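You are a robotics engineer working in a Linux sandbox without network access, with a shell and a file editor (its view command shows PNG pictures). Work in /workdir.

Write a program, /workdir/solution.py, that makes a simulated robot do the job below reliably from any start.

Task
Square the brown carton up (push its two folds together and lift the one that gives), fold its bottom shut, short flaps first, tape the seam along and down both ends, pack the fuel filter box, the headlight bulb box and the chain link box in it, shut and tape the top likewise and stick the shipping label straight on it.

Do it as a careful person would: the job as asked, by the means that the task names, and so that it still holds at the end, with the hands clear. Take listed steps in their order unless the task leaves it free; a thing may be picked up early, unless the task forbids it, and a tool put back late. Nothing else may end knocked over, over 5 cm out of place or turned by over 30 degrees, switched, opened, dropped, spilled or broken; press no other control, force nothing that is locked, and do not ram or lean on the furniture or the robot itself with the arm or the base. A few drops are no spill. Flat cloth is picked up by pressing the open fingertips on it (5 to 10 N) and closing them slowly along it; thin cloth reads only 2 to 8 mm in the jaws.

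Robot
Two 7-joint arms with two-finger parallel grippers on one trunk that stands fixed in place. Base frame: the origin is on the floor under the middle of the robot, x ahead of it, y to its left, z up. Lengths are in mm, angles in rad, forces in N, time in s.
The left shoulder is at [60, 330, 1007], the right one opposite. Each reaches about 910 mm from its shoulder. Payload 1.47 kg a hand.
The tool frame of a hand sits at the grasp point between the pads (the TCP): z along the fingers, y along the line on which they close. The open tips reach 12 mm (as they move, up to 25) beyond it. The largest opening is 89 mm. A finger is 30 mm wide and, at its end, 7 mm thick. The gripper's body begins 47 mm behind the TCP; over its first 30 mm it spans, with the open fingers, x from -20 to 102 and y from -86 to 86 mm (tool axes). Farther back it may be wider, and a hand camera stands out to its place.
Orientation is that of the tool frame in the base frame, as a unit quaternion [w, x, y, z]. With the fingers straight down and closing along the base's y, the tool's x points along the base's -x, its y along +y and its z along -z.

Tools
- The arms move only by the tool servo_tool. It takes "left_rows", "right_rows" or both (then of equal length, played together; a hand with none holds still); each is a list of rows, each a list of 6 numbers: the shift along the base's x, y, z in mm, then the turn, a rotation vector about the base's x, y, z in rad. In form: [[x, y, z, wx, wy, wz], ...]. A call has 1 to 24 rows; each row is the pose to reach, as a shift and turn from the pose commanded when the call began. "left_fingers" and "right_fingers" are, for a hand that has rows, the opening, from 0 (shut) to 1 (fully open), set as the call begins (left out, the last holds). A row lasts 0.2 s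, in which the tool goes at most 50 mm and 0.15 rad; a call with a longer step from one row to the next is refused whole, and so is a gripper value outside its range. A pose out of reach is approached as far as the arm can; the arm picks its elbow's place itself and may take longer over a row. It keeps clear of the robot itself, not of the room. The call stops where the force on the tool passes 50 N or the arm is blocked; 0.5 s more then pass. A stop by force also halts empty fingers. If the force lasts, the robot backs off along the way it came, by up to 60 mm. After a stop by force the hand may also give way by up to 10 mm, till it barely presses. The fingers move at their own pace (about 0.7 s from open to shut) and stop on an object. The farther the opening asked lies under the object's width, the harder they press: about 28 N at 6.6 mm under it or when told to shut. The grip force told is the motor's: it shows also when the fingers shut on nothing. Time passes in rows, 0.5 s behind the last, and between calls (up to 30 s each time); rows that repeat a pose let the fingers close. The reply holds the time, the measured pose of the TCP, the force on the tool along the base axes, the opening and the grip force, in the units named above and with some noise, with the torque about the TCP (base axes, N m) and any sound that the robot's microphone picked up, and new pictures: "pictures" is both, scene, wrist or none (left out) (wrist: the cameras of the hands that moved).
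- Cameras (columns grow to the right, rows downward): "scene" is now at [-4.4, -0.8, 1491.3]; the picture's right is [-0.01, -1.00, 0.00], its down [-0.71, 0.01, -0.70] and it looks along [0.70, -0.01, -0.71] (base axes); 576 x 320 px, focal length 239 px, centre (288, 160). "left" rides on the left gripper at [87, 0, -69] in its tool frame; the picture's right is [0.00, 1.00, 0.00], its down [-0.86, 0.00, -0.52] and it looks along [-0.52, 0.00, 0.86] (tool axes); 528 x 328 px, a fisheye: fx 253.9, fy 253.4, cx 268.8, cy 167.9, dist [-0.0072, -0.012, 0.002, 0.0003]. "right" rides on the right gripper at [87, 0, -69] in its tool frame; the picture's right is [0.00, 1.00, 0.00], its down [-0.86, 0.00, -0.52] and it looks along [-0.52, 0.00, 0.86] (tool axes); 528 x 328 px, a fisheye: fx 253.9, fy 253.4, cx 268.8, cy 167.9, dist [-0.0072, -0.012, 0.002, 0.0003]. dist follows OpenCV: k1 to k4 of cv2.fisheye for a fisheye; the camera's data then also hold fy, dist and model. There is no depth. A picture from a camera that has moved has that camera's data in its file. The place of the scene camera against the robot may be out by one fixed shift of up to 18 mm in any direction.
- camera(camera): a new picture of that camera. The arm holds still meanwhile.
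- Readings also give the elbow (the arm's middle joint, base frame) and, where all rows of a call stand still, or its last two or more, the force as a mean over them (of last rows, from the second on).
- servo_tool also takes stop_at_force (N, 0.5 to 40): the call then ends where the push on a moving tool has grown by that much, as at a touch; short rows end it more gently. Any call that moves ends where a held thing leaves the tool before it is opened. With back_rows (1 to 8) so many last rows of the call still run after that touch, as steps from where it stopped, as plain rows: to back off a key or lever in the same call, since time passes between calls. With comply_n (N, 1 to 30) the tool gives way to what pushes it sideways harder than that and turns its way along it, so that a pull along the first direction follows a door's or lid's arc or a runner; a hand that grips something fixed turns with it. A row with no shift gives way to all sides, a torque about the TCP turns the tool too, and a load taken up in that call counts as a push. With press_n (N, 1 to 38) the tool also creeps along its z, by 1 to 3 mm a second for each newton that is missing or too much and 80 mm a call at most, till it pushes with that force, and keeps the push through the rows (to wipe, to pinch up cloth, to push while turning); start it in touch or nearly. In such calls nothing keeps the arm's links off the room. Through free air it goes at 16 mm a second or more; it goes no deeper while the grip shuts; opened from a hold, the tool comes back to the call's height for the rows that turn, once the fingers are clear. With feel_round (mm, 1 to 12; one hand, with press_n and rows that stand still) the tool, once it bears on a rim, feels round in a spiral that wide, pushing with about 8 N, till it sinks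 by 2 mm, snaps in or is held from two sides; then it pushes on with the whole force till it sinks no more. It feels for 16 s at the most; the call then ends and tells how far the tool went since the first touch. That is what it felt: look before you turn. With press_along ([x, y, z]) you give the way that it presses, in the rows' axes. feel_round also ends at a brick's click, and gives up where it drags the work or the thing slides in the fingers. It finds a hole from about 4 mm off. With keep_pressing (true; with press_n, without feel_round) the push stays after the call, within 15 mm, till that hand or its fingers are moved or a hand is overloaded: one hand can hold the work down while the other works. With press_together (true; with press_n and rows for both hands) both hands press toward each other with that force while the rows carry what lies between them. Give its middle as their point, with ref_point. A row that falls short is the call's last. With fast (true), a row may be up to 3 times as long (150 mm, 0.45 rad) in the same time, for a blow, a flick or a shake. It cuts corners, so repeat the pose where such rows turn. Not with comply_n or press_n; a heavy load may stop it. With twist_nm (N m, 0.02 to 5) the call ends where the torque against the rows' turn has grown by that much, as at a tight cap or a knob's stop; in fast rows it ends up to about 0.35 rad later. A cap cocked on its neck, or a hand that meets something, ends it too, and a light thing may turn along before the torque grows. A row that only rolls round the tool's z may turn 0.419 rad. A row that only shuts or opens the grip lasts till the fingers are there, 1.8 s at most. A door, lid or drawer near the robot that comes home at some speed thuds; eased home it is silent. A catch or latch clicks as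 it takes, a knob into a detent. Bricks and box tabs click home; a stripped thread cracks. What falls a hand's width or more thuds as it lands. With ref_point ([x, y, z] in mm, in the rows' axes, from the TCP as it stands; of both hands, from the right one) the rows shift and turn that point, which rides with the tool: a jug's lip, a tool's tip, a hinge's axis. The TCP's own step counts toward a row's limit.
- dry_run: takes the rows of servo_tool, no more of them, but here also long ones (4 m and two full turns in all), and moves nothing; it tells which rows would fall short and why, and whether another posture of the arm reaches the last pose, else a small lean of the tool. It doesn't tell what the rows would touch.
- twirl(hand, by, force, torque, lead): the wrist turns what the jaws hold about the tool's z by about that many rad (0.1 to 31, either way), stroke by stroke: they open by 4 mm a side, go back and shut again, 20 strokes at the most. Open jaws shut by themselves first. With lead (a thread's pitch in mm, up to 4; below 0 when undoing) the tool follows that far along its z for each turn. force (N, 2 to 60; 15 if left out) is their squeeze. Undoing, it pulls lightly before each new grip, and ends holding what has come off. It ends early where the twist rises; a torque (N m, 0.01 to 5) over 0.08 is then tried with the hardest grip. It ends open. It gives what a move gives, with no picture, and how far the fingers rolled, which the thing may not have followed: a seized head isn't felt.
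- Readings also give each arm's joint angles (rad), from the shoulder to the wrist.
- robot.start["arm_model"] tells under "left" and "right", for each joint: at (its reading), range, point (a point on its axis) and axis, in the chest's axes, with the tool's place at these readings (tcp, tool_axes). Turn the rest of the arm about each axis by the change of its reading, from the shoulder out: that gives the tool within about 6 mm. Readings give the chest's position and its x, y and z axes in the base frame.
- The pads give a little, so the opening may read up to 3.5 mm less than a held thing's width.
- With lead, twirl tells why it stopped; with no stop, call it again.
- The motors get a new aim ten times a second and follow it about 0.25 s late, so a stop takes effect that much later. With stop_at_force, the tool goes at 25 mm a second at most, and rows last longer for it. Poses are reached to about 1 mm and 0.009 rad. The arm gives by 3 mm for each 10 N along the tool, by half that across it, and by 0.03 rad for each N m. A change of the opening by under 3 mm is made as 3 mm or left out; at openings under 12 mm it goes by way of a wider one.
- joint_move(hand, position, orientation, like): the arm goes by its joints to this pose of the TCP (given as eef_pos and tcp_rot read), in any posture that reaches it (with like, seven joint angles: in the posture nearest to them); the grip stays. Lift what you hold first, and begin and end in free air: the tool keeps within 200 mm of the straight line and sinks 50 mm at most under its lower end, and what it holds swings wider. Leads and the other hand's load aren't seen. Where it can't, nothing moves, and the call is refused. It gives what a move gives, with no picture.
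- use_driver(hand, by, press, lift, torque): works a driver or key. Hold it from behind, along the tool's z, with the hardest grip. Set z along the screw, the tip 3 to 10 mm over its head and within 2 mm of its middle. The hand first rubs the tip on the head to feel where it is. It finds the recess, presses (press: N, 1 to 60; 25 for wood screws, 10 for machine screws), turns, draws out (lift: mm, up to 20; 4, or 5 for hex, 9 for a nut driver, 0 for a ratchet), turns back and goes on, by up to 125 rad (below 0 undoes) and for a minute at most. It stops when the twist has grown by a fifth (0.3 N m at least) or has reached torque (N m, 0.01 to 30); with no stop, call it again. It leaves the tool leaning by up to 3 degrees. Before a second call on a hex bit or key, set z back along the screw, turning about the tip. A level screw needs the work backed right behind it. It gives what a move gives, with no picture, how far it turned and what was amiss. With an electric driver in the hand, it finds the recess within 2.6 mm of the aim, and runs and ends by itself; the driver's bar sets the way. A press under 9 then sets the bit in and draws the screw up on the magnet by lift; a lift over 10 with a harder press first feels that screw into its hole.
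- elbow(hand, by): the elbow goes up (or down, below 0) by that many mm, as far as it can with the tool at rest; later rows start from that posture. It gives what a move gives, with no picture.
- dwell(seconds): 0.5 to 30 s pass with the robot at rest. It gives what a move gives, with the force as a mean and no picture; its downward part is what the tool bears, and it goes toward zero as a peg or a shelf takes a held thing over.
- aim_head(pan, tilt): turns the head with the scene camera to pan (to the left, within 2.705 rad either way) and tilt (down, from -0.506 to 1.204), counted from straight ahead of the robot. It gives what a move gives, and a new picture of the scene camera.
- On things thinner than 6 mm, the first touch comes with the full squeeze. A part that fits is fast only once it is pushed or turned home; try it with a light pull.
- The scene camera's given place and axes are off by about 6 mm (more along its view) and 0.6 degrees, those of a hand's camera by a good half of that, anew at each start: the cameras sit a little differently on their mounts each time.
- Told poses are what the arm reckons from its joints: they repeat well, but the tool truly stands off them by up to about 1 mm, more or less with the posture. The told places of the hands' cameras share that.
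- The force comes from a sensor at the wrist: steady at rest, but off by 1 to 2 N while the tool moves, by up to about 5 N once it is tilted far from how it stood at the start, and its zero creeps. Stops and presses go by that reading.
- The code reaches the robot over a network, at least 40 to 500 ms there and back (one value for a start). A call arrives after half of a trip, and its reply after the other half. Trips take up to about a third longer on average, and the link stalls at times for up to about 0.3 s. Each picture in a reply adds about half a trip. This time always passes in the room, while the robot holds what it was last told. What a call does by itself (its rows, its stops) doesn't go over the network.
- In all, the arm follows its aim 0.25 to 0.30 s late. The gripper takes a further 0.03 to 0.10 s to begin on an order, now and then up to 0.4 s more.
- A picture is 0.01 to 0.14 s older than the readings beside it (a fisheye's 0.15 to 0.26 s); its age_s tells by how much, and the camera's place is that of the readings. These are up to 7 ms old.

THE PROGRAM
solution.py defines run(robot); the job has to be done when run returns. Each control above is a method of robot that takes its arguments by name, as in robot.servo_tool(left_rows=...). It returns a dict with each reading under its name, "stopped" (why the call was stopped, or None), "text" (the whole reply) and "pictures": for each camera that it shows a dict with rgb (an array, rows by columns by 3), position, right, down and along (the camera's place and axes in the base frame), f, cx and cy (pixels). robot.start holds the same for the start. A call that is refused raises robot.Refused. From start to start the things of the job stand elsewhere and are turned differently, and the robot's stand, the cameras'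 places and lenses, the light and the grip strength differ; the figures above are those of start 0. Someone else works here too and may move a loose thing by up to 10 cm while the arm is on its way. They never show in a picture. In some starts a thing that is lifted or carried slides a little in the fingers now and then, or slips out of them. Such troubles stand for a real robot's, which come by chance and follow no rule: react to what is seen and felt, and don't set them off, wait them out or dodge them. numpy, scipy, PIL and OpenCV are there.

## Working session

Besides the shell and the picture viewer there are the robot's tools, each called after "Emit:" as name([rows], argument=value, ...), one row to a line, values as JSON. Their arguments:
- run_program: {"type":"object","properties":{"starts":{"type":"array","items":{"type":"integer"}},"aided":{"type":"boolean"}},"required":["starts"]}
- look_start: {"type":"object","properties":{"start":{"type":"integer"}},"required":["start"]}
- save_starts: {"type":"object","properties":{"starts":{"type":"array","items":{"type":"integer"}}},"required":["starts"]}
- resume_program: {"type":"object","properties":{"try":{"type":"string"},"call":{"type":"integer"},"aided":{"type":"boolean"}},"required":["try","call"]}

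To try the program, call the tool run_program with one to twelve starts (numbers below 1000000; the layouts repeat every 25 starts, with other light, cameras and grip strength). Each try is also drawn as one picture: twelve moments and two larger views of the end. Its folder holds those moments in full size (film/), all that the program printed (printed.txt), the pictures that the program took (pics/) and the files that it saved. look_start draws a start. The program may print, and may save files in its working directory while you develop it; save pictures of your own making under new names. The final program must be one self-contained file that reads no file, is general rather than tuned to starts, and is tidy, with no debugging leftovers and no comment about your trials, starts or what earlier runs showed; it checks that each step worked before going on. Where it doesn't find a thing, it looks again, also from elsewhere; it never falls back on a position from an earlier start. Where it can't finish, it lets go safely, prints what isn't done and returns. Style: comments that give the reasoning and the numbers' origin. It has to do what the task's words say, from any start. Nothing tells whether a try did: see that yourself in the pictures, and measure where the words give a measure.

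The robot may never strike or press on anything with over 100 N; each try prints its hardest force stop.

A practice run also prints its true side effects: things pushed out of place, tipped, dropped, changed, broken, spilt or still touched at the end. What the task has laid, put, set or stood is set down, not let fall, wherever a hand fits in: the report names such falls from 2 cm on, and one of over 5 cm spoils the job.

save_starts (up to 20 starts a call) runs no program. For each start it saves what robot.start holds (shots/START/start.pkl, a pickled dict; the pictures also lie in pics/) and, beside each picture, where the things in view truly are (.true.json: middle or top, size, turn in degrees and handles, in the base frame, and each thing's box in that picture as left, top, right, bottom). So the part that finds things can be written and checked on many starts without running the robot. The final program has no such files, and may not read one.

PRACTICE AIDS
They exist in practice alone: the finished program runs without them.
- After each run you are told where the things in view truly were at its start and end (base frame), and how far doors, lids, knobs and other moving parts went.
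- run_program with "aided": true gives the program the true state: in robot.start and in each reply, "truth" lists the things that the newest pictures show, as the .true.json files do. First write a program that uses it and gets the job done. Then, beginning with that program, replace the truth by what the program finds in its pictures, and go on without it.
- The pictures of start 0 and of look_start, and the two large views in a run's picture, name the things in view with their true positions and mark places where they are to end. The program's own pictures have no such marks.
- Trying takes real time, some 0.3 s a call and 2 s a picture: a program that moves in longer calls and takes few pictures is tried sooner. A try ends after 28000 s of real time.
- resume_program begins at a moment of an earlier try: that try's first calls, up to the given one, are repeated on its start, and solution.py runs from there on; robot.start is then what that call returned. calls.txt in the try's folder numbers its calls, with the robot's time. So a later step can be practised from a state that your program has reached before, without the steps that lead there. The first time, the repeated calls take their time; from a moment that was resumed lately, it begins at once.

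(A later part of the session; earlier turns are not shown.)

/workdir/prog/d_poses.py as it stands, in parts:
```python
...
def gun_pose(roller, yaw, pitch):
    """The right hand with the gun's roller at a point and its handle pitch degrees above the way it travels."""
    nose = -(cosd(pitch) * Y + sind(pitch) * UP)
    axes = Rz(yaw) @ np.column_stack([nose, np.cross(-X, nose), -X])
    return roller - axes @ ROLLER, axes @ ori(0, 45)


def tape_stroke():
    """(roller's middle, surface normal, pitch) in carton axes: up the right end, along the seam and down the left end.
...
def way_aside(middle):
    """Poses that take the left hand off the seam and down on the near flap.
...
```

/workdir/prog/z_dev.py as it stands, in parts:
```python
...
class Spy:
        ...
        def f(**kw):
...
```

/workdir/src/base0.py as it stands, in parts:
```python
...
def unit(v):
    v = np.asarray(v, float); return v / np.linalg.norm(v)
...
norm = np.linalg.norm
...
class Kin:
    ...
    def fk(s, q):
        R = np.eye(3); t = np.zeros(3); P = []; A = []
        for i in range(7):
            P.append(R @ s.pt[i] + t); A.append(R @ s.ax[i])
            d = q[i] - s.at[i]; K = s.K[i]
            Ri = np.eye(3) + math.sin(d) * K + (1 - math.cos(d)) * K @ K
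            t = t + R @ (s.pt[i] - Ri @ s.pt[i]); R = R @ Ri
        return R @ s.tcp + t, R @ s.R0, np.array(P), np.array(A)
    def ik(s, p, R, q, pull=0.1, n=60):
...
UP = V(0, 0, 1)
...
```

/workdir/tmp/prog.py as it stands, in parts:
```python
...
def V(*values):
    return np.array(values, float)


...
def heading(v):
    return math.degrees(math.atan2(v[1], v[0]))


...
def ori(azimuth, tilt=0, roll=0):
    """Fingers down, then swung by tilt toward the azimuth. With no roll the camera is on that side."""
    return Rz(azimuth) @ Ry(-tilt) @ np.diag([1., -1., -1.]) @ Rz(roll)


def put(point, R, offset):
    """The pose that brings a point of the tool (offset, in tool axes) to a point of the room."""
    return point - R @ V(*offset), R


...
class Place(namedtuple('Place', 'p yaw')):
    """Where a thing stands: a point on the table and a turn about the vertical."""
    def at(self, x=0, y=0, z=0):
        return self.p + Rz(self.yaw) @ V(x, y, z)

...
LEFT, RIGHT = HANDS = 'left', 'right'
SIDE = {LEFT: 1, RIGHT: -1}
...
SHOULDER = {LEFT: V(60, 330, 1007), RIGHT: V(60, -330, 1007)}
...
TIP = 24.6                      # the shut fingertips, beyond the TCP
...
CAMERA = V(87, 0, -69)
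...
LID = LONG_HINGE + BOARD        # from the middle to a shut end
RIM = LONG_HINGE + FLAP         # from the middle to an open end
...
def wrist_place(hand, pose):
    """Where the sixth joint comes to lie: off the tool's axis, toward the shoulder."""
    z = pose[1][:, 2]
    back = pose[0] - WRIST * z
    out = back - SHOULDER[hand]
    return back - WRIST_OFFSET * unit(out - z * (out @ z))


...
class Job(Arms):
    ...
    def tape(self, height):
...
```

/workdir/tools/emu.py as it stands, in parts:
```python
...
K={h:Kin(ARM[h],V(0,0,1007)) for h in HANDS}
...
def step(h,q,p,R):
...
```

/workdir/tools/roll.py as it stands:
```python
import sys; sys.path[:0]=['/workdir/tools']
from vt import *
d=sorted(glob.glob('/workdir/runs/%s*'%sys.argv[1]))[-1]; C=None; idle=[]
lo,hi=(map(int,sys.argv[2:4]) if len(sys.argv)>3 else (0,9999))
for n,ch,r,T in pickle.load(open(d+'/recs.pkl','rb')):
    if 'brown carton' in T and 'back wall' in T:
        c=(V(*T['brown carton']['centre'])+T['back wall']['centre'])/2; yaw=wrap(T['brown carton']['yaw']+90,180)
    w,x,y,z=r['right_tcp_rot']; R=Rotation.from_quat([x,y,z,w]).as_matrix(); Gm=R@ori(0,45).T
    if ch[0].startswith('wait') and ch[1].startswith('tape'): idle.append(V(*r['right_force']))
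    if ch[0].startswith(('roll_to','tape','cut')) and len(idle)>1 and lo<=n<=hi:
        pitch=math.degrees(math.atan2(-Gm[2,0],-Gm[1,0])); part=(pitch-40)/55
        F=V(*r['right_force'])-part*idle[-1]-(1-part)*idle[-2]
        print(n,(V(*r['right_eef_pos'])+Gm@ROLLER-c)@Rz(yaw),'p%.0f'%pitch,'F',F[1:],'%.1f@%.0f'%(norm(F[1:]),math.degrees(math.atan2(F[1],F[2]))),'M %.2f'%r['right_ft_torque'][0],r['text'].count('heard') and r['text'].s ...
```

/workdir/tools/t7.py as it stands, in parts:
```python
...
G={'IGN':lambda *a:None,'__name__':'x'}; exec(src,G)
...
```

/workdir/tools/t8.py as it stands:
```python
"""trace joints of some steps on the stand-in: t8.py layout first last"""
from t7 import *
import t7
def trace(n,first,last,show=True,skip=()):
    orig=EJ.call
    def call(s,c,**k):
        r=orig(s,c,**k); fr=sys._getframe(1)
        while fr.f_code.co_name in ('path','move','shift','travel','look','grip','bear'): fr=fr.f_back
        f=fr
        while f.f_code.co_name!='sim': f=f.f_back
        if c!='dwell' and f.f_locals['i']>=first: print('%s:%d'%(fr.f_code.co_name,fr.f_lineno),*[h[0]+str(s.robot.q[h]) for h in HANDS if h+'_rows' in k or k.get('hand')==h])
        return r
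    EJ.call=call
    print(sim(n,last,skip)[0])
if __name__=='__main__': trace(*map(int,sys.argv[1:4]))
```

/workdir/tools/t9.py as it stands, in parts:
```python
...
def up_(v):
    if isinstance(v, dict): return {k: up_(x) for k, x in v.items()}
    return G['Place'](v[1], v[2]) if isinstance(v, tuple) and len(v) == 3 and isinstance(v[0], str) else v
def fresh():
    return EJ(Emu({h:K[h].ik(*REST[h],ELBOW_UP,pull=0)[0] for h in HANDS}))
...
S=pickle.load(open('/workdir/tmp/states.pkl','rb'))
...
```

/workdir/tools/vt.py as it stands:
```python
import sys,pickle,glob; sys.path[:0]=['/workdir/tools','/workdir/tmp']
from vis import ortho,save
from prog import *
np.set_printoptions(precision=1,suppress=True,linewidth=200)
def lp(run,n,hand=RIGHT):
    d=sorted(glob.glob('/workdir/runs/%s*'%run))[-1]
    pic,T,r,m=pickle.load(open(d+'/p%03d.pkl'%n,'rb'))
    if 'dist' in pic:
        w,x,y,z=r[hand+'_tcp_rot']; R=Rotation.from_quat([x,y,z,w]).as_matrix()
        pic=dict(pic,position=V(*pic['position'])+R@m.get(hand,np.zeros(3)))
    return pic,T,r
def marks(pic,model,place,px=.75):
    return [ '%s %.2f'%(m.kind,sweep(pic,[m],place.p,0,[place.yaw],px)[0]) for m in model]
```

View /workdir/tmp/m.png

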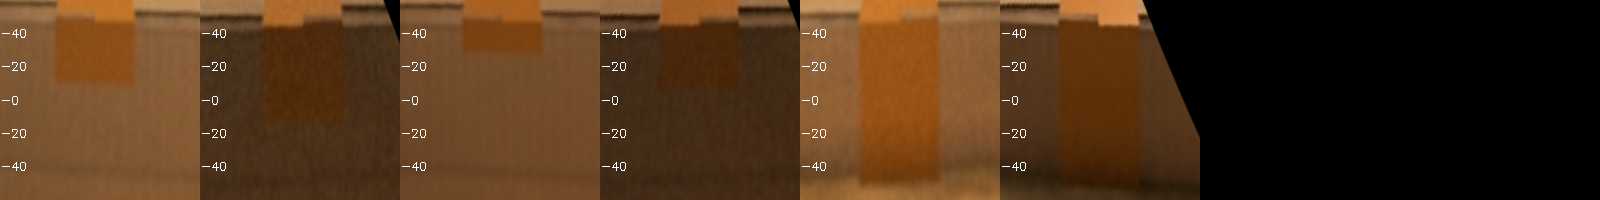

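```bash
cd /workdir && python3 tools/roll.py 052_start54 > tmp/r.txt; tail -n +9 tmp/r.txt | sed 's/F \[[^]]*\]//' | cut -c1-70 | tr -s ' ' | paste - - | column -t -s$'\t'
```

```text
bash: column: command not found
```

```bash
cd /workdir && tail -n +9 tmp/r.txt | sed 's/F \[[^]]*\]//' | cut -c1-70 | tr -s ' ' | paste - - 
```

```text
118 [ -1. -112.6 54.2] p91 3.2@-59 M -0.35 	119 [ -1.5 -108.4 58.6] p89 4.6@-40 M -0.36 
120 [ -1.1 -102.5 60.8] p89 3.0@-17 M 0.16 	121 [ -1.2 -99.8 60.9] p87 0.4@12 M 0.19 
122 [ -1. -99.9 60.9] p87 1.7@-8 M 0.20 	123 [ -1. -100. 60.7] p87 4.4@-7 M 0.17 
124 [ -1. -96.2 60.7] p85 5.0@-9 M 0.21 	125 [ -0.8 -83.7 60.5] p85 4.5@-8 M 0.21 rip
126 [ 0.2 -69. 60.8] p85 1.1@-3 M 0.22 	127 [ 0.7 -68.4 60.9] p85 2.6@-1 M 0.21 
128 [ 0.1 -54.7 60.7] p85 6.4@-7 M 0.18 rip	129 [ 0.7 -39.1 60.7] p85 4.2@-10 M 0.22 rip
130 [ 1. -23.9 60.6] p85 3.9@-5 M 0.18 rip	136 [ 2.4 -8.4 60.7] p83 6.6@-4 M 0.23 rip
137 [ 2.5 6.6 60.7] p80 4.6@-5 M 0.24 rip	138 [ 3.4 21.3 60.4] p75 3.6@-3 M 0.22 
139 [ 2.8 36.8 60.6] p68 3.9@-3 M 0.26 rip	140 [ 4.5 51.7 60.6] p60 5.4@-3 M 0.19 rip
141 [ 3.3 67.4 60.6] p53 2.8@2 M 0.34 rip	142 [ 4.3 82.4 60.6] p45 3.3@6 M 0.28 rip
143 [ 5.1 96.5 60.7] p40 3.0@0 M 0.30 rip	144 [ 5.2 111.1 58. ] p40 1.9@36 M 0.68 
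145 [ 5.2 111. 58.1] p40 3.2@45 M 0.73 	146 [ 6.4 112.9 56.4] p40 0.1@86 M 0.75 
147 [ 6.4 113.6 56.2] p40 0.2@117 M 0.74 	148 [ 6.8 113.5 55.5] p41 1.6@52 M 0.80 
149 [ 6.3 114.1 55. ] p41 3.0@55 M 0.90 	150 [ 5.3 114.3 53.9] p40 2.9@43 M 0.76 
151 [ 6.1 117.7 50.7] p41 3.3@53 M 0.80 	152 [ 5.6 119.3 46.3] p41 1.7@76 M 0.98 
153 [ 5.1 119. 45.7] p41 2.8@75 M 1.09 	154 [ 5.8 118.8 42.1] p41 2.9@82 M 1.13 
155 [ 5.3 118.9 37.3] p41 3.7@80 M 1.25 	156 [ 6.2 118.9 31.2] p41 3.7@85 M 1.23 
157 [ 5.7 118.7 23.2] p41 3.3@84 M 1.20 	158 [ 6.3 118.4 11.1] p42 4.9@84 M 1.31 rip
159 [ 6.5 118.6 0.6] p41 3.4@83 M 1.17 	160 [ 6.5 118.7 -13. ] p41 4.2@88 M 1.25 
161 [ 5.6 118.6 -14.2] p47 3.1@84 M 1.07 	162 [ 4.3 122.4 -11.8] p53 6.5@65 M 1.10 snap
163 [ 4.3 138.2 120.2] p55 0.2@45 M 0.62 	164 [ 7.3 -205.4 63.5] p83 0.8@-67 M 0.45 
165 [ 122.6 -102.1 190.3] p145 2.0@-66 M -0.24 	168 [ 125.2 -102.5 190.7] p145 2.6@-65 M -0.20 
```

```bash
cd /workdir && cat > tools/a.py <<'E'
import pickle,glob,numpy as np
np.set_printoptions(precision=1,suppress=True,linewidth=200)
for d in sorted(glob.glob('/workdir/runs/052*'))+['/workdir/runs/050_start2']:
    R=pickle.load(open(d+'/recs.pkl','rb')); print(d[-7:])
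    for a,b in zip(R,R[1:]):
        if b[0]-a[0]>1: print('  refused',b[0]-1,b[1][:3],np.array(a[2]['left_joint angles']),np.array(a[2]['right_joint angles']))
        if b[1][0].startswith('make_way') and b[2]['left_finger_gap']<9: print('  aside',b[0],np.array(a[2]['left_joint angles']),np.array(b[2]['left_joint angles']),b[2]['left_elbow'])
        if b[1][0].startswith('unwind') and b[1][1].startswith('tape'): print('  unw',b[0],np.array(a[2]['right_joint angles']),np.array(b[2]['right_joint angles']))
E
python3 tools/a.py; cd tools;  python3 t8.py 19 4 4 | grep -v roll_to | cut -c1-300
```

```text
start50
  unw 111 [ 0.1 -0.5 -0.3  2.2  0.   0.6 -1.8] [ 1.  -0.8 -0.8  2.1 -0.8  0.9 -1.2]
  aside 134 [ 0.6  0.3 -0.1  1.8  0.9  0.9 -1.5] [ 1.5  0.5 -0.4  2.1  0.9 -0.7 -1.3] [90.2, 160.0, 1248.9]
  unw 168 [ 0.4 -0.5 -0.5  2.2 -0.2  0.7 -1.6] [ 1.  -0.8 -0.8  2.1 -0.8  0.9 -1.2]
start54
  unw 104 [ 0.2 -0.6 -0.3  2.3 -0.1  0.7 -1.7] [ 0.8 -0.9 -0.7  2.2 -0.8  0.9 -1.2]
  aside 132 [ 0.7  0.2 -0.1  1.9  1.   0.8 -1.6] [ 1.5  0.4 -0.3  2.2  0.9 -0.7 -1.3] [84.9, 172.8, 1259.0]
  unw 166 [ 0.4 -0.7 -0.5  2.3 -0.3  0.7 -1.5] [ 0.9 -0.9 -0.7  2.2 -0.8  0.9 -1.2]
start56
  refused 113 ['unwind:476', 'tape:1131', 'dev:0'] [ 0.7  0.2 -0.1  1.9  1.   0.7 -1.6] [ 2.   0.8 -2.6  2.2  0.9  1.1 -2.5]
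  unw 114 [ 2.   0.8 -2.6  2.2  0.9  1.1 -2.5] [ 2.   0.8 -2.6  2.2  0.9  1.1 -2.5]
start57
  unw 152 [ 0.1 -0.5 -0.3  2.2  0.   0.6 -1.8] [ 1.  -0.8 -0.9  2.1 -0.8  0.9 -1.2]
  aside 176 [ 0.6  0.3 -0.1  1.7  0.9  0.9 -1.5] [ 1.4  0.5 -0.3  2.   1.  -0.7 -1.4] [105.1, 157.1, 1244.9]
  unw 208 [ 0.2 -0.5 -0.4  2.2 -0.1  0.7 -1.7] [ 1.  -0.8 -0.9  2.1 -0.8  0.9 -1.2]
start69
  unw 134 [ 0.2 -0.9 -0.5  2.3 -0.3  0.8 -1.7] [ 0.4 -0.9 -0.6  2.3 -0.5  0.9 -1.5]
  aside 157 [ 0.7  0.1  0.1  2.   0.9  0.6 -1.4] [ 1.   0.5  0.5  2.1  0.9 -0.9 -1.6] [136.1, 175.0, 1249.0]
start71
  unw 125 [ 0.7 -0.9 -0.6  2.3 -0.7  0.9 -1.3] [ 0.7 -0.9 -0.6  2.3 -0.7  0.9 -1.3]
  aside 148 [ 0.7  0.1 -0.   2.   0.9  0.8 -1.5] [ 1.5  0.3 -0.2  2.2  0.9 -0.8 -1.3] [83.0, 184.0, 1265.1]
_start2
  unw 287 [ 0.2 -0.6 -0.4  2.5 -0.2  0.5 -1.7] [ 0.8 -0.9 -0.8  2.4 -0.9  0.7 -1.2]
  aside 316 [ 0.7  0.3 -0.1  1.9  1.1  0.7 -1.7] [ 1.5  0.6 -0.4  2.2  0.8 -0.8 -1. ] [84.9, 127.1, 1224.0]
  unw 350 [ 0.2 -0.6 -0.4  2.5 -0.1  0.5 -1.7] [ 0.8 -0.9 -0.8  2.4 -0.9  0.7 -1.2]
measure:17 r[-0.2 -0.8  0.1  2.3  0.1  1.3 -0.1]
close_in:18 r[ 0.1  0.2 -0.9  2.1  1.2  0.8 -1.8]
pick_gun:1104 r[-0.   0.3 -0.8  2.1  1.5  0.8 -2. ]
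pick_gun:1105 r[-0.1  0.5 -0.8  2.1  1.7  0.8 -2.1]
take:872 r[-0.1  0.5 -0.8  2.1  1.7  0.8 -2.1]
take:874 r[-0.1  0.5 -0.8  2.1  1.7  0.8 -2.1]
take:877 r[ 0.   0.3 -0.9  2.1  1.4  0.8 -1.9]
tape:1130 r[ 0.1 -0.8 -0.5  2.3 -0.1  0.8 -1.7]
tape:1130 r[ 0.1 -0.8 -0.4  2.4 -0.1  0.8 -1.8]
unwind:471 r[ 0.7 -1.1 -0.7  2.3 -0.7  1.  -1.4]
tape:1136 r[ 0.8 -1.  -0.4  2.5 -1.4  1.3 -2.8]
tape:1136 r[ 0.9 -1.4 -0.8  2.5 -1.   1.1 -2.6]
make_way:1119 l[ 1.1  0.1 -0.4  1.9  1.   0.7 -1.4]
make_way:1120 l[ 1.   0.4  0.5  2.1  1.  -0.9 -1.6]
make_way:1121 l[ 1.   0.5  0.5  2.1  0.9 -1.  -1.5]
tape:1160 r[ 1.1  0.1  0.   1.9 -1.   1.5 -2.1]
tape:1160 r[ 1.1 -0.   0.   1.9 -1.   1.4 -2.1]
tape:1160 r[ 1.1 -0.1 -0.   2.  -1.   1.4 -2.1]
tape:1163 r[ 1.1  0.   0.   1.6 -1.   1.6 -2.3]
tape:1164 r[ 0.8 -1.  -0.5  2.3 -1.1  1.3 -2.2]
tape:1164 r[ 0.7 -1.1 -0.7  2.3 -0.8  1.1 -1.3]
unwind:471 r[ 0.1 -0.8 -0.4  2.4 -0.1  0.8 -1.8]
tape:1166 l[ 1.  -0.   0.1  2.2 -0.   0.4  0. ]
rest:540 l[ 0.6 -0.7 -0.4  2.3 -0.2  1.1 -0.2]
unwind:471 l[ 0.2 -0.6 -0.1  2.3  0.1  1.1 -0.4]
put_back:1112 r[ 0.1  0.2 -0.9  2.1  1.2  0.8 -1.8]
put_back:1112 r[-0.   0.4 -0.8  2.1  1.5  0.8 -2. ]
set_down:882 r[-0.   0.5 -0.8  2.1  1.6  0.9 -2.1]
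set_down:882 r[-0.1  0.5 -0.8  2.1  1.7  0.9 -2.1]
set_down:886 r[-0.1  0.5 -0.8  2.1  1.7  0.9 -2.1]
put_back:1114 r[ 0.   0.3 -0.9  2.1  1.4  0.8 -1.9]
['3:call:7 arms -4.3 13,13', '4:call:7 rJ7 0.25 ', '4:call:7 arms -1 2,8']
```

```bash
cd /workdir && cat > tools/coll.py <<'E'
from emu import *
def armpts(h,q):
    p,R,P,A=K[h].fk(V(*q)); z=R[:,2]; f=A[4]*np.sign(A[4]@(P[5]-P[3])); C=P[5]-f*((P[5]-P[3])@f)
    names=['elb']+['fore%d'%i for i in range(7)]+['hand%d'%i for i in range(6)]+['cam']
    return names,np.vstack([P[3],np.linspace(C+60*f,P[5],7),np.linspace(p-270*z,p-70*z,6),p+R@CAMERA])
def gapq(ql,qr):
    n,a=armpts(LEFT,ql); _,b=armpts(RIGHT,qr); D=norm(a[:,None]-b[None],axis=2); i,j=np.unravel_index(D.argmin(),D.shape)
    D2=D[:8]; i2,j2=np.unravel_index(D2.argmin(),D2.shape)
    return round(D.min()),n[i],n[j],round(D2.min()),n[i2],n[j2]
if __name__=='__main__':
    import glob
    for d in sorted(glob.glob('/workdir/runs/%s*'%sys.argv[1])):
        R=[r for r in pickle.load(open(d+'/recs.pkl','rb')) if r[1][0].startswith(('roll_to','tape'))]
        g=[(gapq(r[2]['left_joint angles'],r[2]['right_joint angles']),r[0]) for r in R]
        if g: print(d[-7:],min(g),min(g,key=lambda x:x[0][3]),g[-1])
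E
cd tools; python3 coll.py 052; python3 coll.py 050; python3 coll.py 047
```

```text
start50 ((118, 'cam', 'cam', 297, 'fore5', 'cam'), 139) ((120, 'fore0', 'fore3', 120, 'fore0', 'fore3'), 148) ((218, 'cam', 'cam', 414, 'fore6', 'cam'), 170)
start54 ((119, 'cam', 'cam', 294, 'fore5', 'cam'), 136) ((119, 'fore0', 'fore3', 119, 'fore0', 'fore3'), 147) ((216, 'cam', 'cam', 414, 'fore6', 'cam'), 168)
start56 ((245, 'cam', 'hand4', 344, 'fore6', 'hand0'), 115) ((245, 'cam', 'hand4', 344, 'fore6', 'hand0'), 115) ((255, 'cam', 'hand5', 394, 'fore6', 'hand1'), 117)
start57 ((118, 'fore0', 'fore3', 118, 'fore0', 'fore3'), 188) ((118, 'fore0', 'fore3', 118, 'fore0', 'fore3'), 188) ((219, 'cam', 'cam', 415, 'fore6', 'cam'), 210)
start69 ((109, 'fore0', 'hand0', 109, 'fore0', 'hand0'), 168) ((109, 'fore0', 'hand0', 109, 'fore0', 'hand0'), 168) ((109, 'fore0', 'hand0', 109, 'fore0', 'hand0'), 168)
start71 ((122, 'cam', 'cam', 300, 'fore5', 'cam'), 152) ((160, 'fore0', 'fore6', 160, 'fore0', 'fore6'), 159) ((160, 'fore0', 'fore6', 160, 'fore0', 'fore6'), 160)
_start2 ((118, 'cam', 'cam', 296, 'fore4', 'cam'), 320) ((118, 'fore0', 'fore3', 118, 'fore0', 'fore3'), 336) ((216, 'cam', 'cam', 417, 'fore6', 'cam'), 352)
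_start2 ((117, 'fore0', 'fore3', 117, 'fore0', 'fore3'), 141) ((117, 'fore0', 'fore3', 117, 'fore0', 'fore3'), 141) ((410, 'cam', 'fore6', 536, 'fore6', 'fore5'), 161)
```

View /workdir/runs/052_start71/film.png

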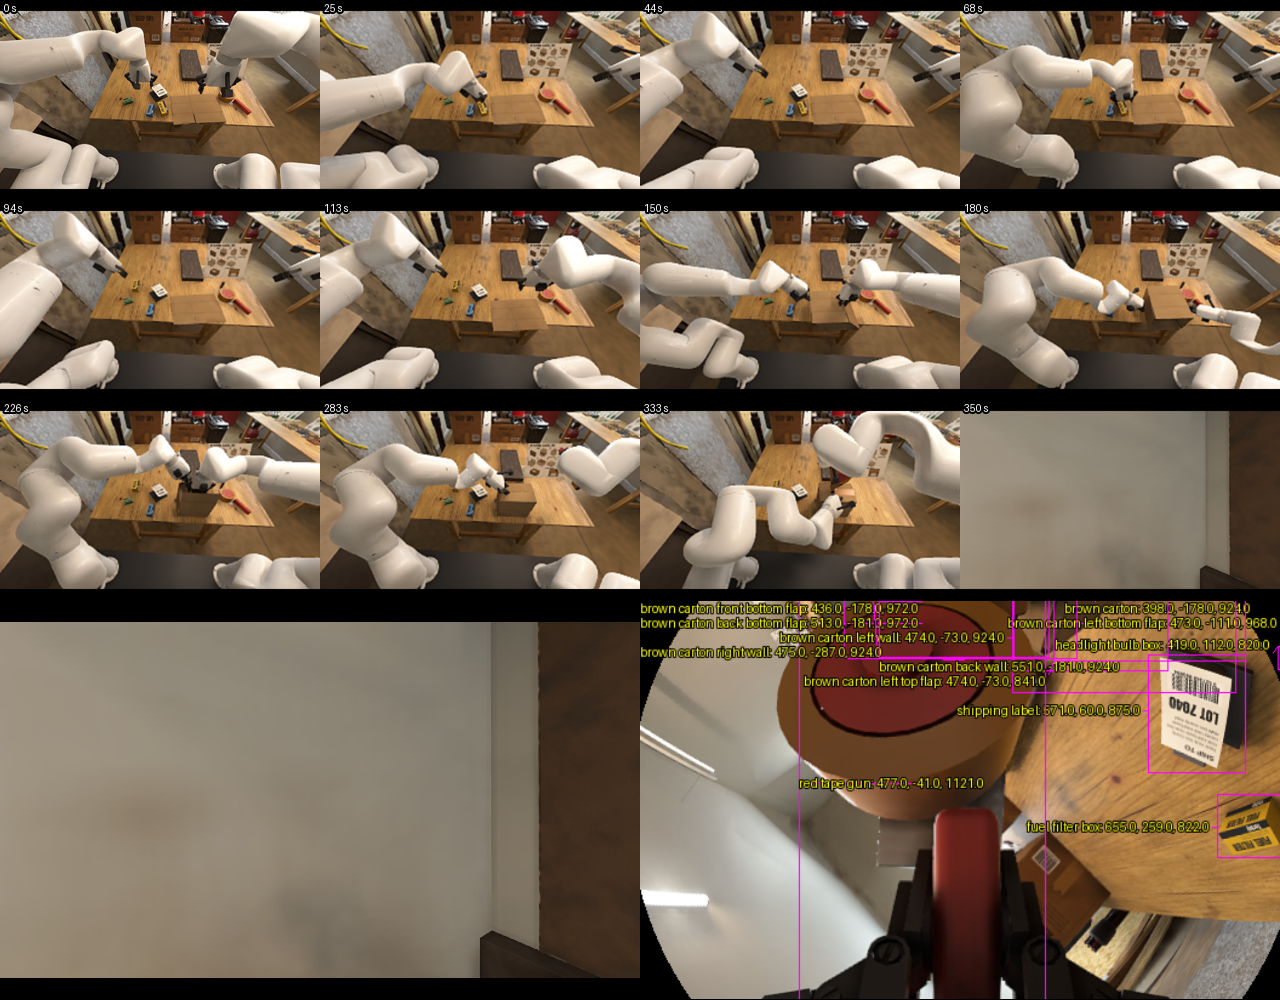

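```bash
cd /workdir && grep -n "def ik" -A22 src/base0.py | head -40; cat > tools/t11.py <<'E'
from t9 import *
from coll import armpts,gapq
def swivel(h,q):
    p,R,P,A=K[h].fk(q); w=unit(P[5]-P[1]); e=P[3]-P[1]; up=unit(UP-w*w[2]); side=np.cross(up,w)*SIDE[h]
    return math.degrees(math.atan2(e@side,e@up))
def family(h,pose,q0):
    out=[]
    q1,e=K[h].ik(*pose,q0,pull=0)[:2]
    for sg in (1,-1):
        q=q1.copy(); last=None
        for i in range(60):
            p1,R1,P,A=K[h].fk(q); Jm=np.vstack([np.cross(A,p1-P).T/300,A.T]); n=np.linalg.svd(Jm)[2][-1]
            n=n*(sg*np.sign(n[2]+1e-9) if last is None else np.sign(n@last)); last=n
            q,err=step(h,q+.1*n,*pose)
            if err>2: break
            out.append((swivel(h,q),q.copy()))
    return out
def rightqs(x,y,height):
    j=fresh(); j.__dict__.update(up_(S[2,2])); j.notes={}; j.carton=G['Place'](V(x,y,800),0); j.tape(height)
    return [t[0][RIGHT] for t in j.robot.trace if K[RIGHT].fk(t[0][RIGHT])[0][1]>y-50][::4]
if __name__=='__main__':
  for x,y in ((440,-230),(470,-180),(545,-175)):
    qr=rightqs(x,y,RIM); hold=way_aside(Place(V(x,y,800+RIM),0))[-1]
    for q0 in ((1,.5,.4,2.1,.9,-1,-1.5),(0,.5,.4,2.1,-2.2,1,1.5)):
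        F=family(LEFT,hold,q0); print(x)
        for s in (0,30,45,60,90):
            sw,q=min(F,key=lambda f:abs(f[0]-s))
            if abs(sw-s)<8: print('  ',round(sw),q,min(gapq(q,r)[3:] for r in qr),K[LEFT].fk(q)[2][[3,5]].round().ravel())
E
cd tools; python3 t11.py
```

```text
40:    def ik(s, p, R, q, pull=0.1, n=60):
41-        q = np.array(q, float)
42-        for it in range(n):
43-            p1, R1, P, A = s.fk(q)
44-            e = np.r_[(p - p1) / 300, logR(R @ R1.T)]
45-            J = np.vstack([np.cross(A, p1 - P).T / 300, A.T])
46-            Ji = J.T @ np.linalg.inv(J @ J.T + 1e-3 * np.eye(6))
47-            g = np.zeros(7); g[2] = -q[2]
48-            g += 8 * (np.maximum(s.rng[:, 0] + .4 - q, 0) - np.maximum(q - s.rng[:, 1] + .4, 0))
49-            dq = Ji @ e + (pull if it < n - 8 else 0) * (np.eye(7) - Ji @ J) @ g
50-            q = np.clip(q + dq * min(1, 0.4 / (abs(dq).max() + 1e-9)), s.rng[:, 0], s.rng[:, 1])
51-        p1, R1, P, A = s.fk(q)
52-        return q, norm(p - p1) + 300 * norm(logR(R @ R1.T))
53-    def posture(s, p, R):
54-        best = None
55-        az = math.atan2(p[1] - s.pt[0][1], p[0] - s.pt[0][0]) * s.ax[0][2]
56-        for j7 in (0, 2, -2):
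57-            for j6 in (1.2, -0.3):
58-                q, e = s.ik(p, R, [az, 0, 0, 1.5, 0, j6, j7], pull=0.3)
59-                c = e + abs(q[2]) + abs(q[4]) + 0.3 * abs(q[6])
60-                if best is None or c < best[0]: best = (c, q, e)
61-        return best[1], best[2]
62-
440
   0 [ 1.4  0.4 -0.   2.1  0.9 -0.8 -1.4] (103, 'fore1', 'fore4') [  93.  164. 1252.  145.  -86. 1010.]
   31 [ 0.6  0.7  1.   2.   0.9 -1.2 -1.8] (13, 'fore0', 'fore6') [ 208.  179. 1216.  134. -108. 1028.]
   45 [ 0.5  0.9  1.2  2.   0.8 -1.3 -1.9] (25, 'elb', 'hand0') [ 250.  182. 1183.  132. -116. 1038.]
   61 [ 0.4  1.1  1.4  2.   0.7 -1.4 -2.1] (35, 'fore0', 'hand3') [ 284.  182. 1136.  132. -123. 1051.]
   84 [ 0.4  1.4  1.6  1.9  0.5 -1.6 -2.4] (49, 'fore1', 'cam') [ 309.  175. 1058.  135. -130. 1073.]
440
   0 [ 1.1  0.2  0.   2.1 -2.2  0.5  1.6] (39, 'fore3', 'fore5') [ 101.  240. 1288.  229.  -46. 1129.]
   31 [-0.1  0.5  1.4  2.2 -2.3  0.9  1.2] (9, 'fore1', 'hand0') [ 220.  290. 1255.  235.  -30. 1110.]
   47 [-0.1  0.8  1.5  2.2 -2.4  1.1  1.1] (14, 'fore2', 'hand1') [ 275.  307. 1211.  236.  -23. 1100.]
   59 [-0.2  1.   1.6  2.2 -2.4  1.2  0.9] (26, 'fore2', 'hand2') [ 311.  315. 1167.  235.  -19. 1091.]
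   88 [-0.1  1.5  1.7  2.3 -2.7  1.5  0.6] (72, 'fore5', 'cam') [ 356.  314. 1038.  231.  -13. 1068.]
470
   0 [ 1.3  0.4 -0.   2.2  0.9 -0.9 -1.3] (97, 'fore1', 'fore4') [  99.  181. 1262.  165.  -53. 1008.]
   30 [ 0.4  0.6  1.   2.2  0.9 -1.2 -1.7] (14, 'fore0', 'fore5') [ 217.  205. 1227.  156.  -76. 1025.]
   44 [ 0.3  0.8  1.2  2.1  0.8 -1.3 -1.9] (17, 'elb', 'hand0') [ 260.  211. 1192.  154.  -84. 1035.]
   60 [ 0.3  1.1  1.4  2.1  0.7 -1.5 -2.1] (43, 'elb', 'hand1') [ 297.  214. 1144.  153.  -92. 1048.]
470
   0 [ 1.   0.1  0.   2.2 -2.2  0.6  1.6] (46, 'fore3', 'fore4') [  97.  263. 1295.  244.  -10. 1130.]
   28 [-0.3  0.5  1.5  2.3 -2.3  0.9  1.3] (22, 'fore2', 'fore6') [ 208.  319. 1265.  249.    6. 1113.]
   45 [-0.3  0.8  1.6  2.3 -2.3  1.1  1.1] (22, 'fore1', 'hand0') [ 266.  343. 1221.  249.   13. 1102.]
   62 [-0.3  1.   1.7  2.3 -2.4  1.3  0.9] (26, 'fore2', 'hand2') [ 315.  356. 1159.  248.   18. 1090.]
   91 [-0.3  1.5  1.7  2.4 -2.7  1.5  0.6] (79, 'fore4', 'cam') [ 356.  354. 1026.  243.   24. 1066.]
545
   -1 [ 1.2  0.5 -0.   2.1  0.9 -0.8 -1.4] (80, 'fore1', 'fore3') [ 126.  164. 1245.  228.  -77. 1010.]
   29 [ 0.5  0.7  0.9  2.   0.9 -1.1 -1.8] (37, 'fore0', 'fore4') [ 228.  198. 1215.  221.  -99. 1028.]
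   46 [ 0.3  0.9  1.2  1.9  0.8 -1.3 -2. ] (37, 'fore0', 'fore6') [ 276.  211. 1175.  221. -109. 1041.]
   58 [ 0.2  1.1  1.3  1.9  0.7 -1.4 -2.1] (57, 'fore0', 'fore6') [ 300.  216. 1141.  221. -114. 1051.]
   90 [ 0.2  1.5  1.7  1.8  0.4 -1.6 -2.5] (87, 'fore0', 'cam') [ 331.  211. 1037.  228. -122. 1081.]
545
   0 [ 1.   0.2 -0.   2.  -2.2  0.5  1.6] (33, 'fore3', 'fore4') [ 123.  237. 1283.  304.  -21. 1128.]
   30 [-0.2  0.5  1.3  2.1 -2.3  0.9  1.2] (28, 'fore3', 'fore5') [ 228.  307. 1252.  306.   -4. 1110.]
   46 [-0.3  0.8  1.5  2.1 -2.4  1.1  1.1] (26, 'fore1', 'hand0') [ 276.  334. 1211.  306.    2. 1100.]
   58 [-0.3  1.   1.5  2.2 -2.4  1.2  0.9] (31, 'fore1', 'hand0') [ 309.  348. 1168.  305.    6. 1091.]
   91 [-0.3  1.5  1.7  2.2 -2.7  1.5  0.6] (104, 'fore4', 'cam') [ 356.  356. 1024.  298.   12. 1064.]
```

```bash
cd /workdir && cat > tools/t12.py <<'E'
from t11 import *
def lumps(h,q):
    p,R,P,A=K[h].fk(V(*q)); n,a=armpts(h,q)
    return n+['e+','e-','w+','w-'],np.vstack([a,P[3]+45*A[3],P[3]-45*A[3],P[5]+45*A[5],P[5]-45*A[5]])
def gap2(ql,qr):
    n,a=lumps(LEFT,ql); _,b=lumps(RIGHT,qr); D=norm(a[:,None]-b[None],axis=2); D[8:15]+=45; i,j=np.unravel_index(D.argmin(),D.shape); return round(D.min()),n[i],n[j]
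def gp(roller,yaw,pitch,tilt):
    p,R=gun_pose(roller,yaw,pitch); return p,R@ori(0,45).T@ori(0,tilt)
if __name__=='__main__':
  import glob
  for d in sorted(glob.glob('/workdir/runs/052*')):
    R=[r for r in pickle.load(open(d+'/recs.pkl','rb')) if r[1][0].startswith(('roll_to',))]
    if R: print(d[-2:],min(gap2(r[2]['left_joint angles'],r[2]['right_joint angles']) for r in R),gap2(R[-1][2]['left_joint angles'],R[-1][2]['right_joint angles']),[round(swivel(RIGHT,V(*r[2]['right_joint angles']))) for r in R[::4]],round(swivel(LEFT,V(*R[-1][2]['left_joint angles']))))
  for x,y in ((440,-230),(475,-180),(505,-180),(550,-175)):
    m=Place(V(x,y,800+RIM),0)
    for tilt in (45,55,65):
      poses=[gp(m.at(*p),0,pitch,tilt) for p,n,pitch in tape_stroke()[17::2]]+[gp(m.at(0,140,20),0,55,tilt),gp(m.at(0,140,90),0,55,tilt)]
      reach=max(norm(wrist_place(RIGHT,p)-SHOULDER[RIGHT]) for p in poses)
      if reach>640: continue
      FR=[family(RIGHT,p,(.8,-.1,.3,1.9,-1,1.5,-2.2)) for p in poses]
      print(x,'tilt',tilt,'reach',round(reach),end=': ')
      for lt in (72,84):
        point=m.at(-58,0,LID); hold=put(point,ori(heading(point-SHOULDER[LEFT])+20,lt,50),(-15,7,TIP))
        ql=min(family(LEFT,hold,(1,.5,.4,2.1,.9,-1,-1.5)),key=lambda f:abs(f[0]+5))[1]
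        print([min(gap2(ql,min(F,key=lambda f:abs(f[0]-s))[1])[0] for F in FR) for s in (0,20,40,60)],end=' ')
      print()
E
cd tools; python3 t12.py
```

```text
50 (120, 'fore0', 'fore3') (137, 'fore1', 'fore3') [58, 60, 52, 43, 30, 9, -12, -7, -2, 0, 7] -9
54 (119, 'fore0', 'fore3') (134, 'fore1', 'fore3') [57, 57, 53, 46, 37, 31, 7, -8, -9, -3, -3, 6] -7
57 (118, 'fore0', 'fore3') (134, 'fore1', 'fore3') [58, 59, 54, 45, 35, 8, -14, -7, -1, 2] -7
69 (79, 'fore0', 'w+') (79, 'fore0', 'w+') [64, 65, 55, 42, 22, -4] 12
71 (125, 'fore0', 'w+') (126, 'fore0', 'w+') [59, 59, 48, 38, 22, 2, 23] -4
440 tilt 45 reach 510: [108, 111, 112, 112] [91, 94, 96, 95] 
440 tilt 55 reach 552: [119, 122, 124, 125] [101, 105, 108, 108] 
440 tilt 65 reach 592: [138, 142, 145, 133] [129, 133, 136, 137] 
475 tilt 45 reach 561: [113, 128, 128, 122] [102, 103, 104, 103] 
475 tilt 55 reach 603: [123, 136, 137, 121] [119, 125, 126, 125] 
505 tilt 45 reach 572: [110, 139, 139, 129] [106, 116, 116, 116] 
505 tilt 55 reach 614: [121, 149, 152, 142] [116, 139, 140, 139] 
550 tilt 45 reach 594: [112, 139, 155, 150] [109, 135, 139, 139] 
550 tilt 55 reach 637: [109, 122, 112, 94] [106, 128, 144, 134] 
```

```bash
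cd /workdir && cat > tools/t13.py <<'E'
from t12 import *
for x,y in ((440,-230),(475,-180),(505,-180),(550,-175)):
  for yaw in (0,-8,-15):
      m=Place(V(x,y,800+RIM),yaw)
      poses=[gun_pose(m.at(*p),yaw,pitch) for p,n,pitch in tape_stroke()[15::2]]+[gun_pose(m.at(0,140,20),yaw,55),gun_pose(m.at(0,140,90),yaw,55)]
      reach=max(norm(wrist_place(RIGHT,p)-SHOULDER[RIGHT]) for p in poses)
      if reach>630: continue
      QR=[min(family(RIGHT,p,(.8,-.1,.3,1.9,-1,1.5,-2.2)),key=lambda f:abs(f[0]-35))[1] for p in poses]
      print(x,'yaw',yaw,'reach',round(reach),end=': ')
      for hy,az,lt in ((0,20,72),(0,10,72),(0,0,72),(0,20,62),(20,20,72)):
        point=m.at(-58,hy,LID); hold=put(point,ori(heading(point-SHOULDER[LEFT])+az,lt,50),(-15,7,TIP))
        F=family(LEFT,hold,(1,.5,.4,2.1,.9,-1,-1.5))
        print([min(gap2(min(F,key=lambda f:abs(f[0]-s))[1],q)[0] for q in QR) for s in (-15,0,12)],end=' ')
      print()
E
cd tools; python3 t13.py
```

```text
440 yaw 0 reach 510: [139, 94, 47] [91, 62, 29] [45, 29, 26] [143, 96, 60] [135, 93, 50] 
440 yaw -8 reach 548: [160, 131, 90] [137, 109, 71] [79, 71, 47] [145, 141, 96] [160, 134, 92] 
440 yaw -15 reach 581: [158, 158, 121] [162, 148, 109] [107, 110, 87] [143, 143, 132] [160, 160, 128] 
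475 yaw 0 reach 561: [162, 113, 65] [118, 86, 48] [67, 47, 22] [146, 119, 77] [160, 114, 68] 
475 yaw -8 reach 603: [158, 147, 99] [155, 131, 92] [97, 92, 70] [144, 125, 114] [160, 150, 108] 
505 yaw 0 reach 572: [161, 123, 87] [129, 97, 61] [76, 60, 37] [145, 129, 94] [160, 125, 81] 
505 yaw -8 reach 615: [158, 158, 115] [162, 141, 106] [104, 106, 84] [113, 95, 84] [160, 160, 122] 
550 yaw 0 reach 594: [159, 144, 111] [145, 120, 88] [86, 81, 61] [105, 92, 85] [160, 144, 104] 
```

```bash
cd /workdir && cat > tools/t13.py <<'E'
from t12 import *
for x,y in ((440,-230),(475,-180),(505,-180),(550,-175)):
  for H in (RIM,LID):
      yaw=0; m=Place(V(x,y,800+H),yaw)
      poses=[gun_pose(m.at(*p),yaw,pitch) for p,n,pitch in tape_stroke()[15::2]]+[gun_pose(m.at(0,140,20),yaw,55),gun_pose(m.at(0,140,90),yaw,55)]
      FR=[family(RIGHT,p,(.8,-.1,.3,1.9,-1,1.5,-2.2)) for p in poses]
      hold=way_aside(m)[-1]; F=family(LEFT,hold,(1,.5,.4,2.1,.9,-1,-1.5))
      for s in (-15,-25):
        sw,ql=min(F,key=lambda f:abs(f[0]-s))
        print(x,H,round(sw),'%.2f'%-math.radians(heading(hold[0]-SHOULDER[LEFT])),ql,[min(gap2(ql,min(f,key=lambda f:abs(f[0]-r))[1])[0] for f in FR) for r in (-10,10,30)],armpts(LEFT,ql)[1][:2].round().ravel())
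E
cd tools; python3 t13.py
```

```text
440 124 -14 1.07 [ 1.9  0.5 -0.6  2.2  0.8 -0.7 -1.1] [124, 136, 139] [  38.  154. 1246.   63.   60. 1236.]
440 124 -25 1.07 [ 2.1  0.6 -0.9  2.2  0.7 -0.6 -0.9] [150, 150, 150] [   1.  148. 1235.   31.   55. 1223.]
440 51.5 -14 1.07 [ 1.7  0.6 -0.4  2.2  0.7 -0.8 -0.9] [107, 130, 131] [  53.  115. 1213.   79.   25. 1185.]
440 51.5 -24 1.07 [ 1.9  0.7 -0.7  2.2  0.7 -0.7 -0.7] [138, 139, 139] [  17.  109. 1202.   48.   21. 1173.]
475 124 -15 0.98 [ 1.9  0.4 -0.7  2.3  0.8 -0.7 -1.1] [121, 156, 162] [  43.  165. 1254.   76.   74. 1241.]
475 124 -25 0.98 [ 2.1  0.5 -1.   2.3  0.7 -0.6 -0.8] [147, 162, 162] [   5.  155. 1242.   44.   67. 1227.]
475 51.5 -14 0.98 [ 1.7  0.6 -0.4  2.3  0.7 -0.9 -0.9] [101, 140, 147] [  64.  124. 1222.   98.   38. 1190.]
475 51.5 -24 0.98 [ 1.9  0.7 -0.7  2.3  0.7 -0.8 -0.7] [130, 158, 158] [  29.  115. 1211.   68.   31. 1178.]
505 124 -15 0.94 [ 1.8  0.5 -0.6  2.2  0.8 -0.7 -1.1] [123, 157, 161] [  55.  155. 1248.   92.   65. 1237.]
505 124 -26 0.94 [ 2.   0.6 -0.9  2.2  0.7 -0.6 -0.8] [146, 161, 161] [  19.  144. 1235.   61.   56. 1223.]
505 51.5 -16 0.94 [ 1.6  0.6 -0.5  2.2  0.7 -0.8 -0.9] [106, 145, 161] [  73.  116. 1214.  111.   31. 1185.]
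505 51.5 -26 0.94 [ 1.8  0.7 -0.7  2.2  0.6 -0.7 -0.7] [137, 161, 161] [  38.  106. 1202.   81.   23. 1172.]
550 124 -14 0.88 [ 1.6  0.5 -0.5  2.1  0.9 -0.7 -1.1] [113, 144, 159] [  80.  144. 1239.  122.   56. 1232.]
550 124 -25 0.88 [ 1.8  0.6 -0.8  2.1  0.7 -0.6 -0.9] [136, 159, 159] [  45.  131. 1228.   91.   45. 1219.]
550 51.5 -16 0.88 [ 1.5  0.7 -0.4  2.1  0.7 -0.8 -0.9] [104, 141, 159] [  95.  109. 1204.  138.   25. 1180.]
550 51.5 -26 0.88 [ 1.7  0.8 -0.7  2.1  0.7 -0.7 -0.7] [129, 159, 159] [  61.   97. 1192.  109.   15. 1167.]
```

```bash
cd /workdir && cat > tools/qq.py <<'E'
"""qq.py RUN hand a b : joints when they change"""
import pickle,sys,glob,numpy as np
np.set_printoptions(precision=1,suppress=True,linewidth=200)
d=sorted(glob.glob('/workdir/runs/%s*'%sys.argv[1]))[-1]; last=0; o=[]
for n,ch,r,T in pickle.load(open(d+'/recs.pkl','rb')):
    q=np.array(r[sys.argv[2]+'_joint angles'])
    if int(sys.argv[3])<=n<=int(sys.argv[4]) and abs(q-last).max()>.35:
        last=q; print(n,'<'.join(c.split(':')[0] for c in ch[:3] if c!='dev:0'),q)
E
python3 tools/qq.py 052_start56 right 18 112
```

```text
18 travel<look<locate [ 0.3 -0.4 -0.8  2.   0.   1.2 -0.8]
27 travel<look<locate [ 0.2 -0.8  0.1  2.5 -0.   1.1  0.2]
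30 travel<look<locate [ 0.  -0.6 -0.6  2.3 -0.2  1.1 -0.4]
33 travel<look<locate [ 0.1 -0.8  0.1  2.5  0.   1.1  0.2]
36 travel<lay_out<square [ 0.1 -0.1  0.1  2.6 -0.   0.4  0.3]
41 travel<look<locate [ 0.2 -0.8  0.1  2.5 -0.   1.1  0.3]
44 travel<lay_out<square [ 0.1 -0.2  0.1  2.7 -0.   0.4  0.3]
49 travel<look<locate [ 0.2 -0.9  0.1  2.5  0.   1.2  0.3]
52 travel<square [ 0.2 -0.1 -0.6  2.4  0.2  0.9 -0.7]
59 square [ 0.2 -0.4 -0.4  2.4  0.   1.2 -0.2]
68 travel<look<measure [ 0.2 -0.8  0.1  2.2 -0.   1.4  0.2]
71 travel<quarter_turn<stand_up [ 0.8 -0.5 -1.4  2.3  0.3  1.2 -0.9]
72 quarter_turn<stand_up [ 0.7 -1.  -1.6  2.6  0.3  0.7 -1.5]
74 quarter_turn<stand_up [ 1.  -0.3 -1.2  2.2  0.5  1.2 -0.5]
75 quarter_turn<stand_up [ 2.1 -0.7 -2.1  1.6  0.2  1.7  0.3]
81 travel<look<measure [ 2.   1.  -2.4  1.9  0.8  1.7 -0.3]
85 fold [ 1.9  0.9 -2.   2.1  0.9  1.3 -0.3]
92 travel<fold [ 2.2 -0.2 -2.2  1.9  0.7  1.3 -2. ]
101 travel<look<measure [ 1.9  1.1 -2.4  2.1  0.8  1.6 -0.6]
104 travel<close_in<pick_gun [ 1.8  0.3 -2.4  2.4  1.3  0.8 -1.8]
108 pick_gun<tape [ 1.8 -0.2 -2.4  2.4  1.6  0.4 -2.3]
110 take<pick_gun<tape [ 1.7  0.1 -2.3  2.5  1.4  0.6 -1.9]
111 travel<tape [ 1.9  0.7 -2.6  2.2  0.9  1.1 -2.3]
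```

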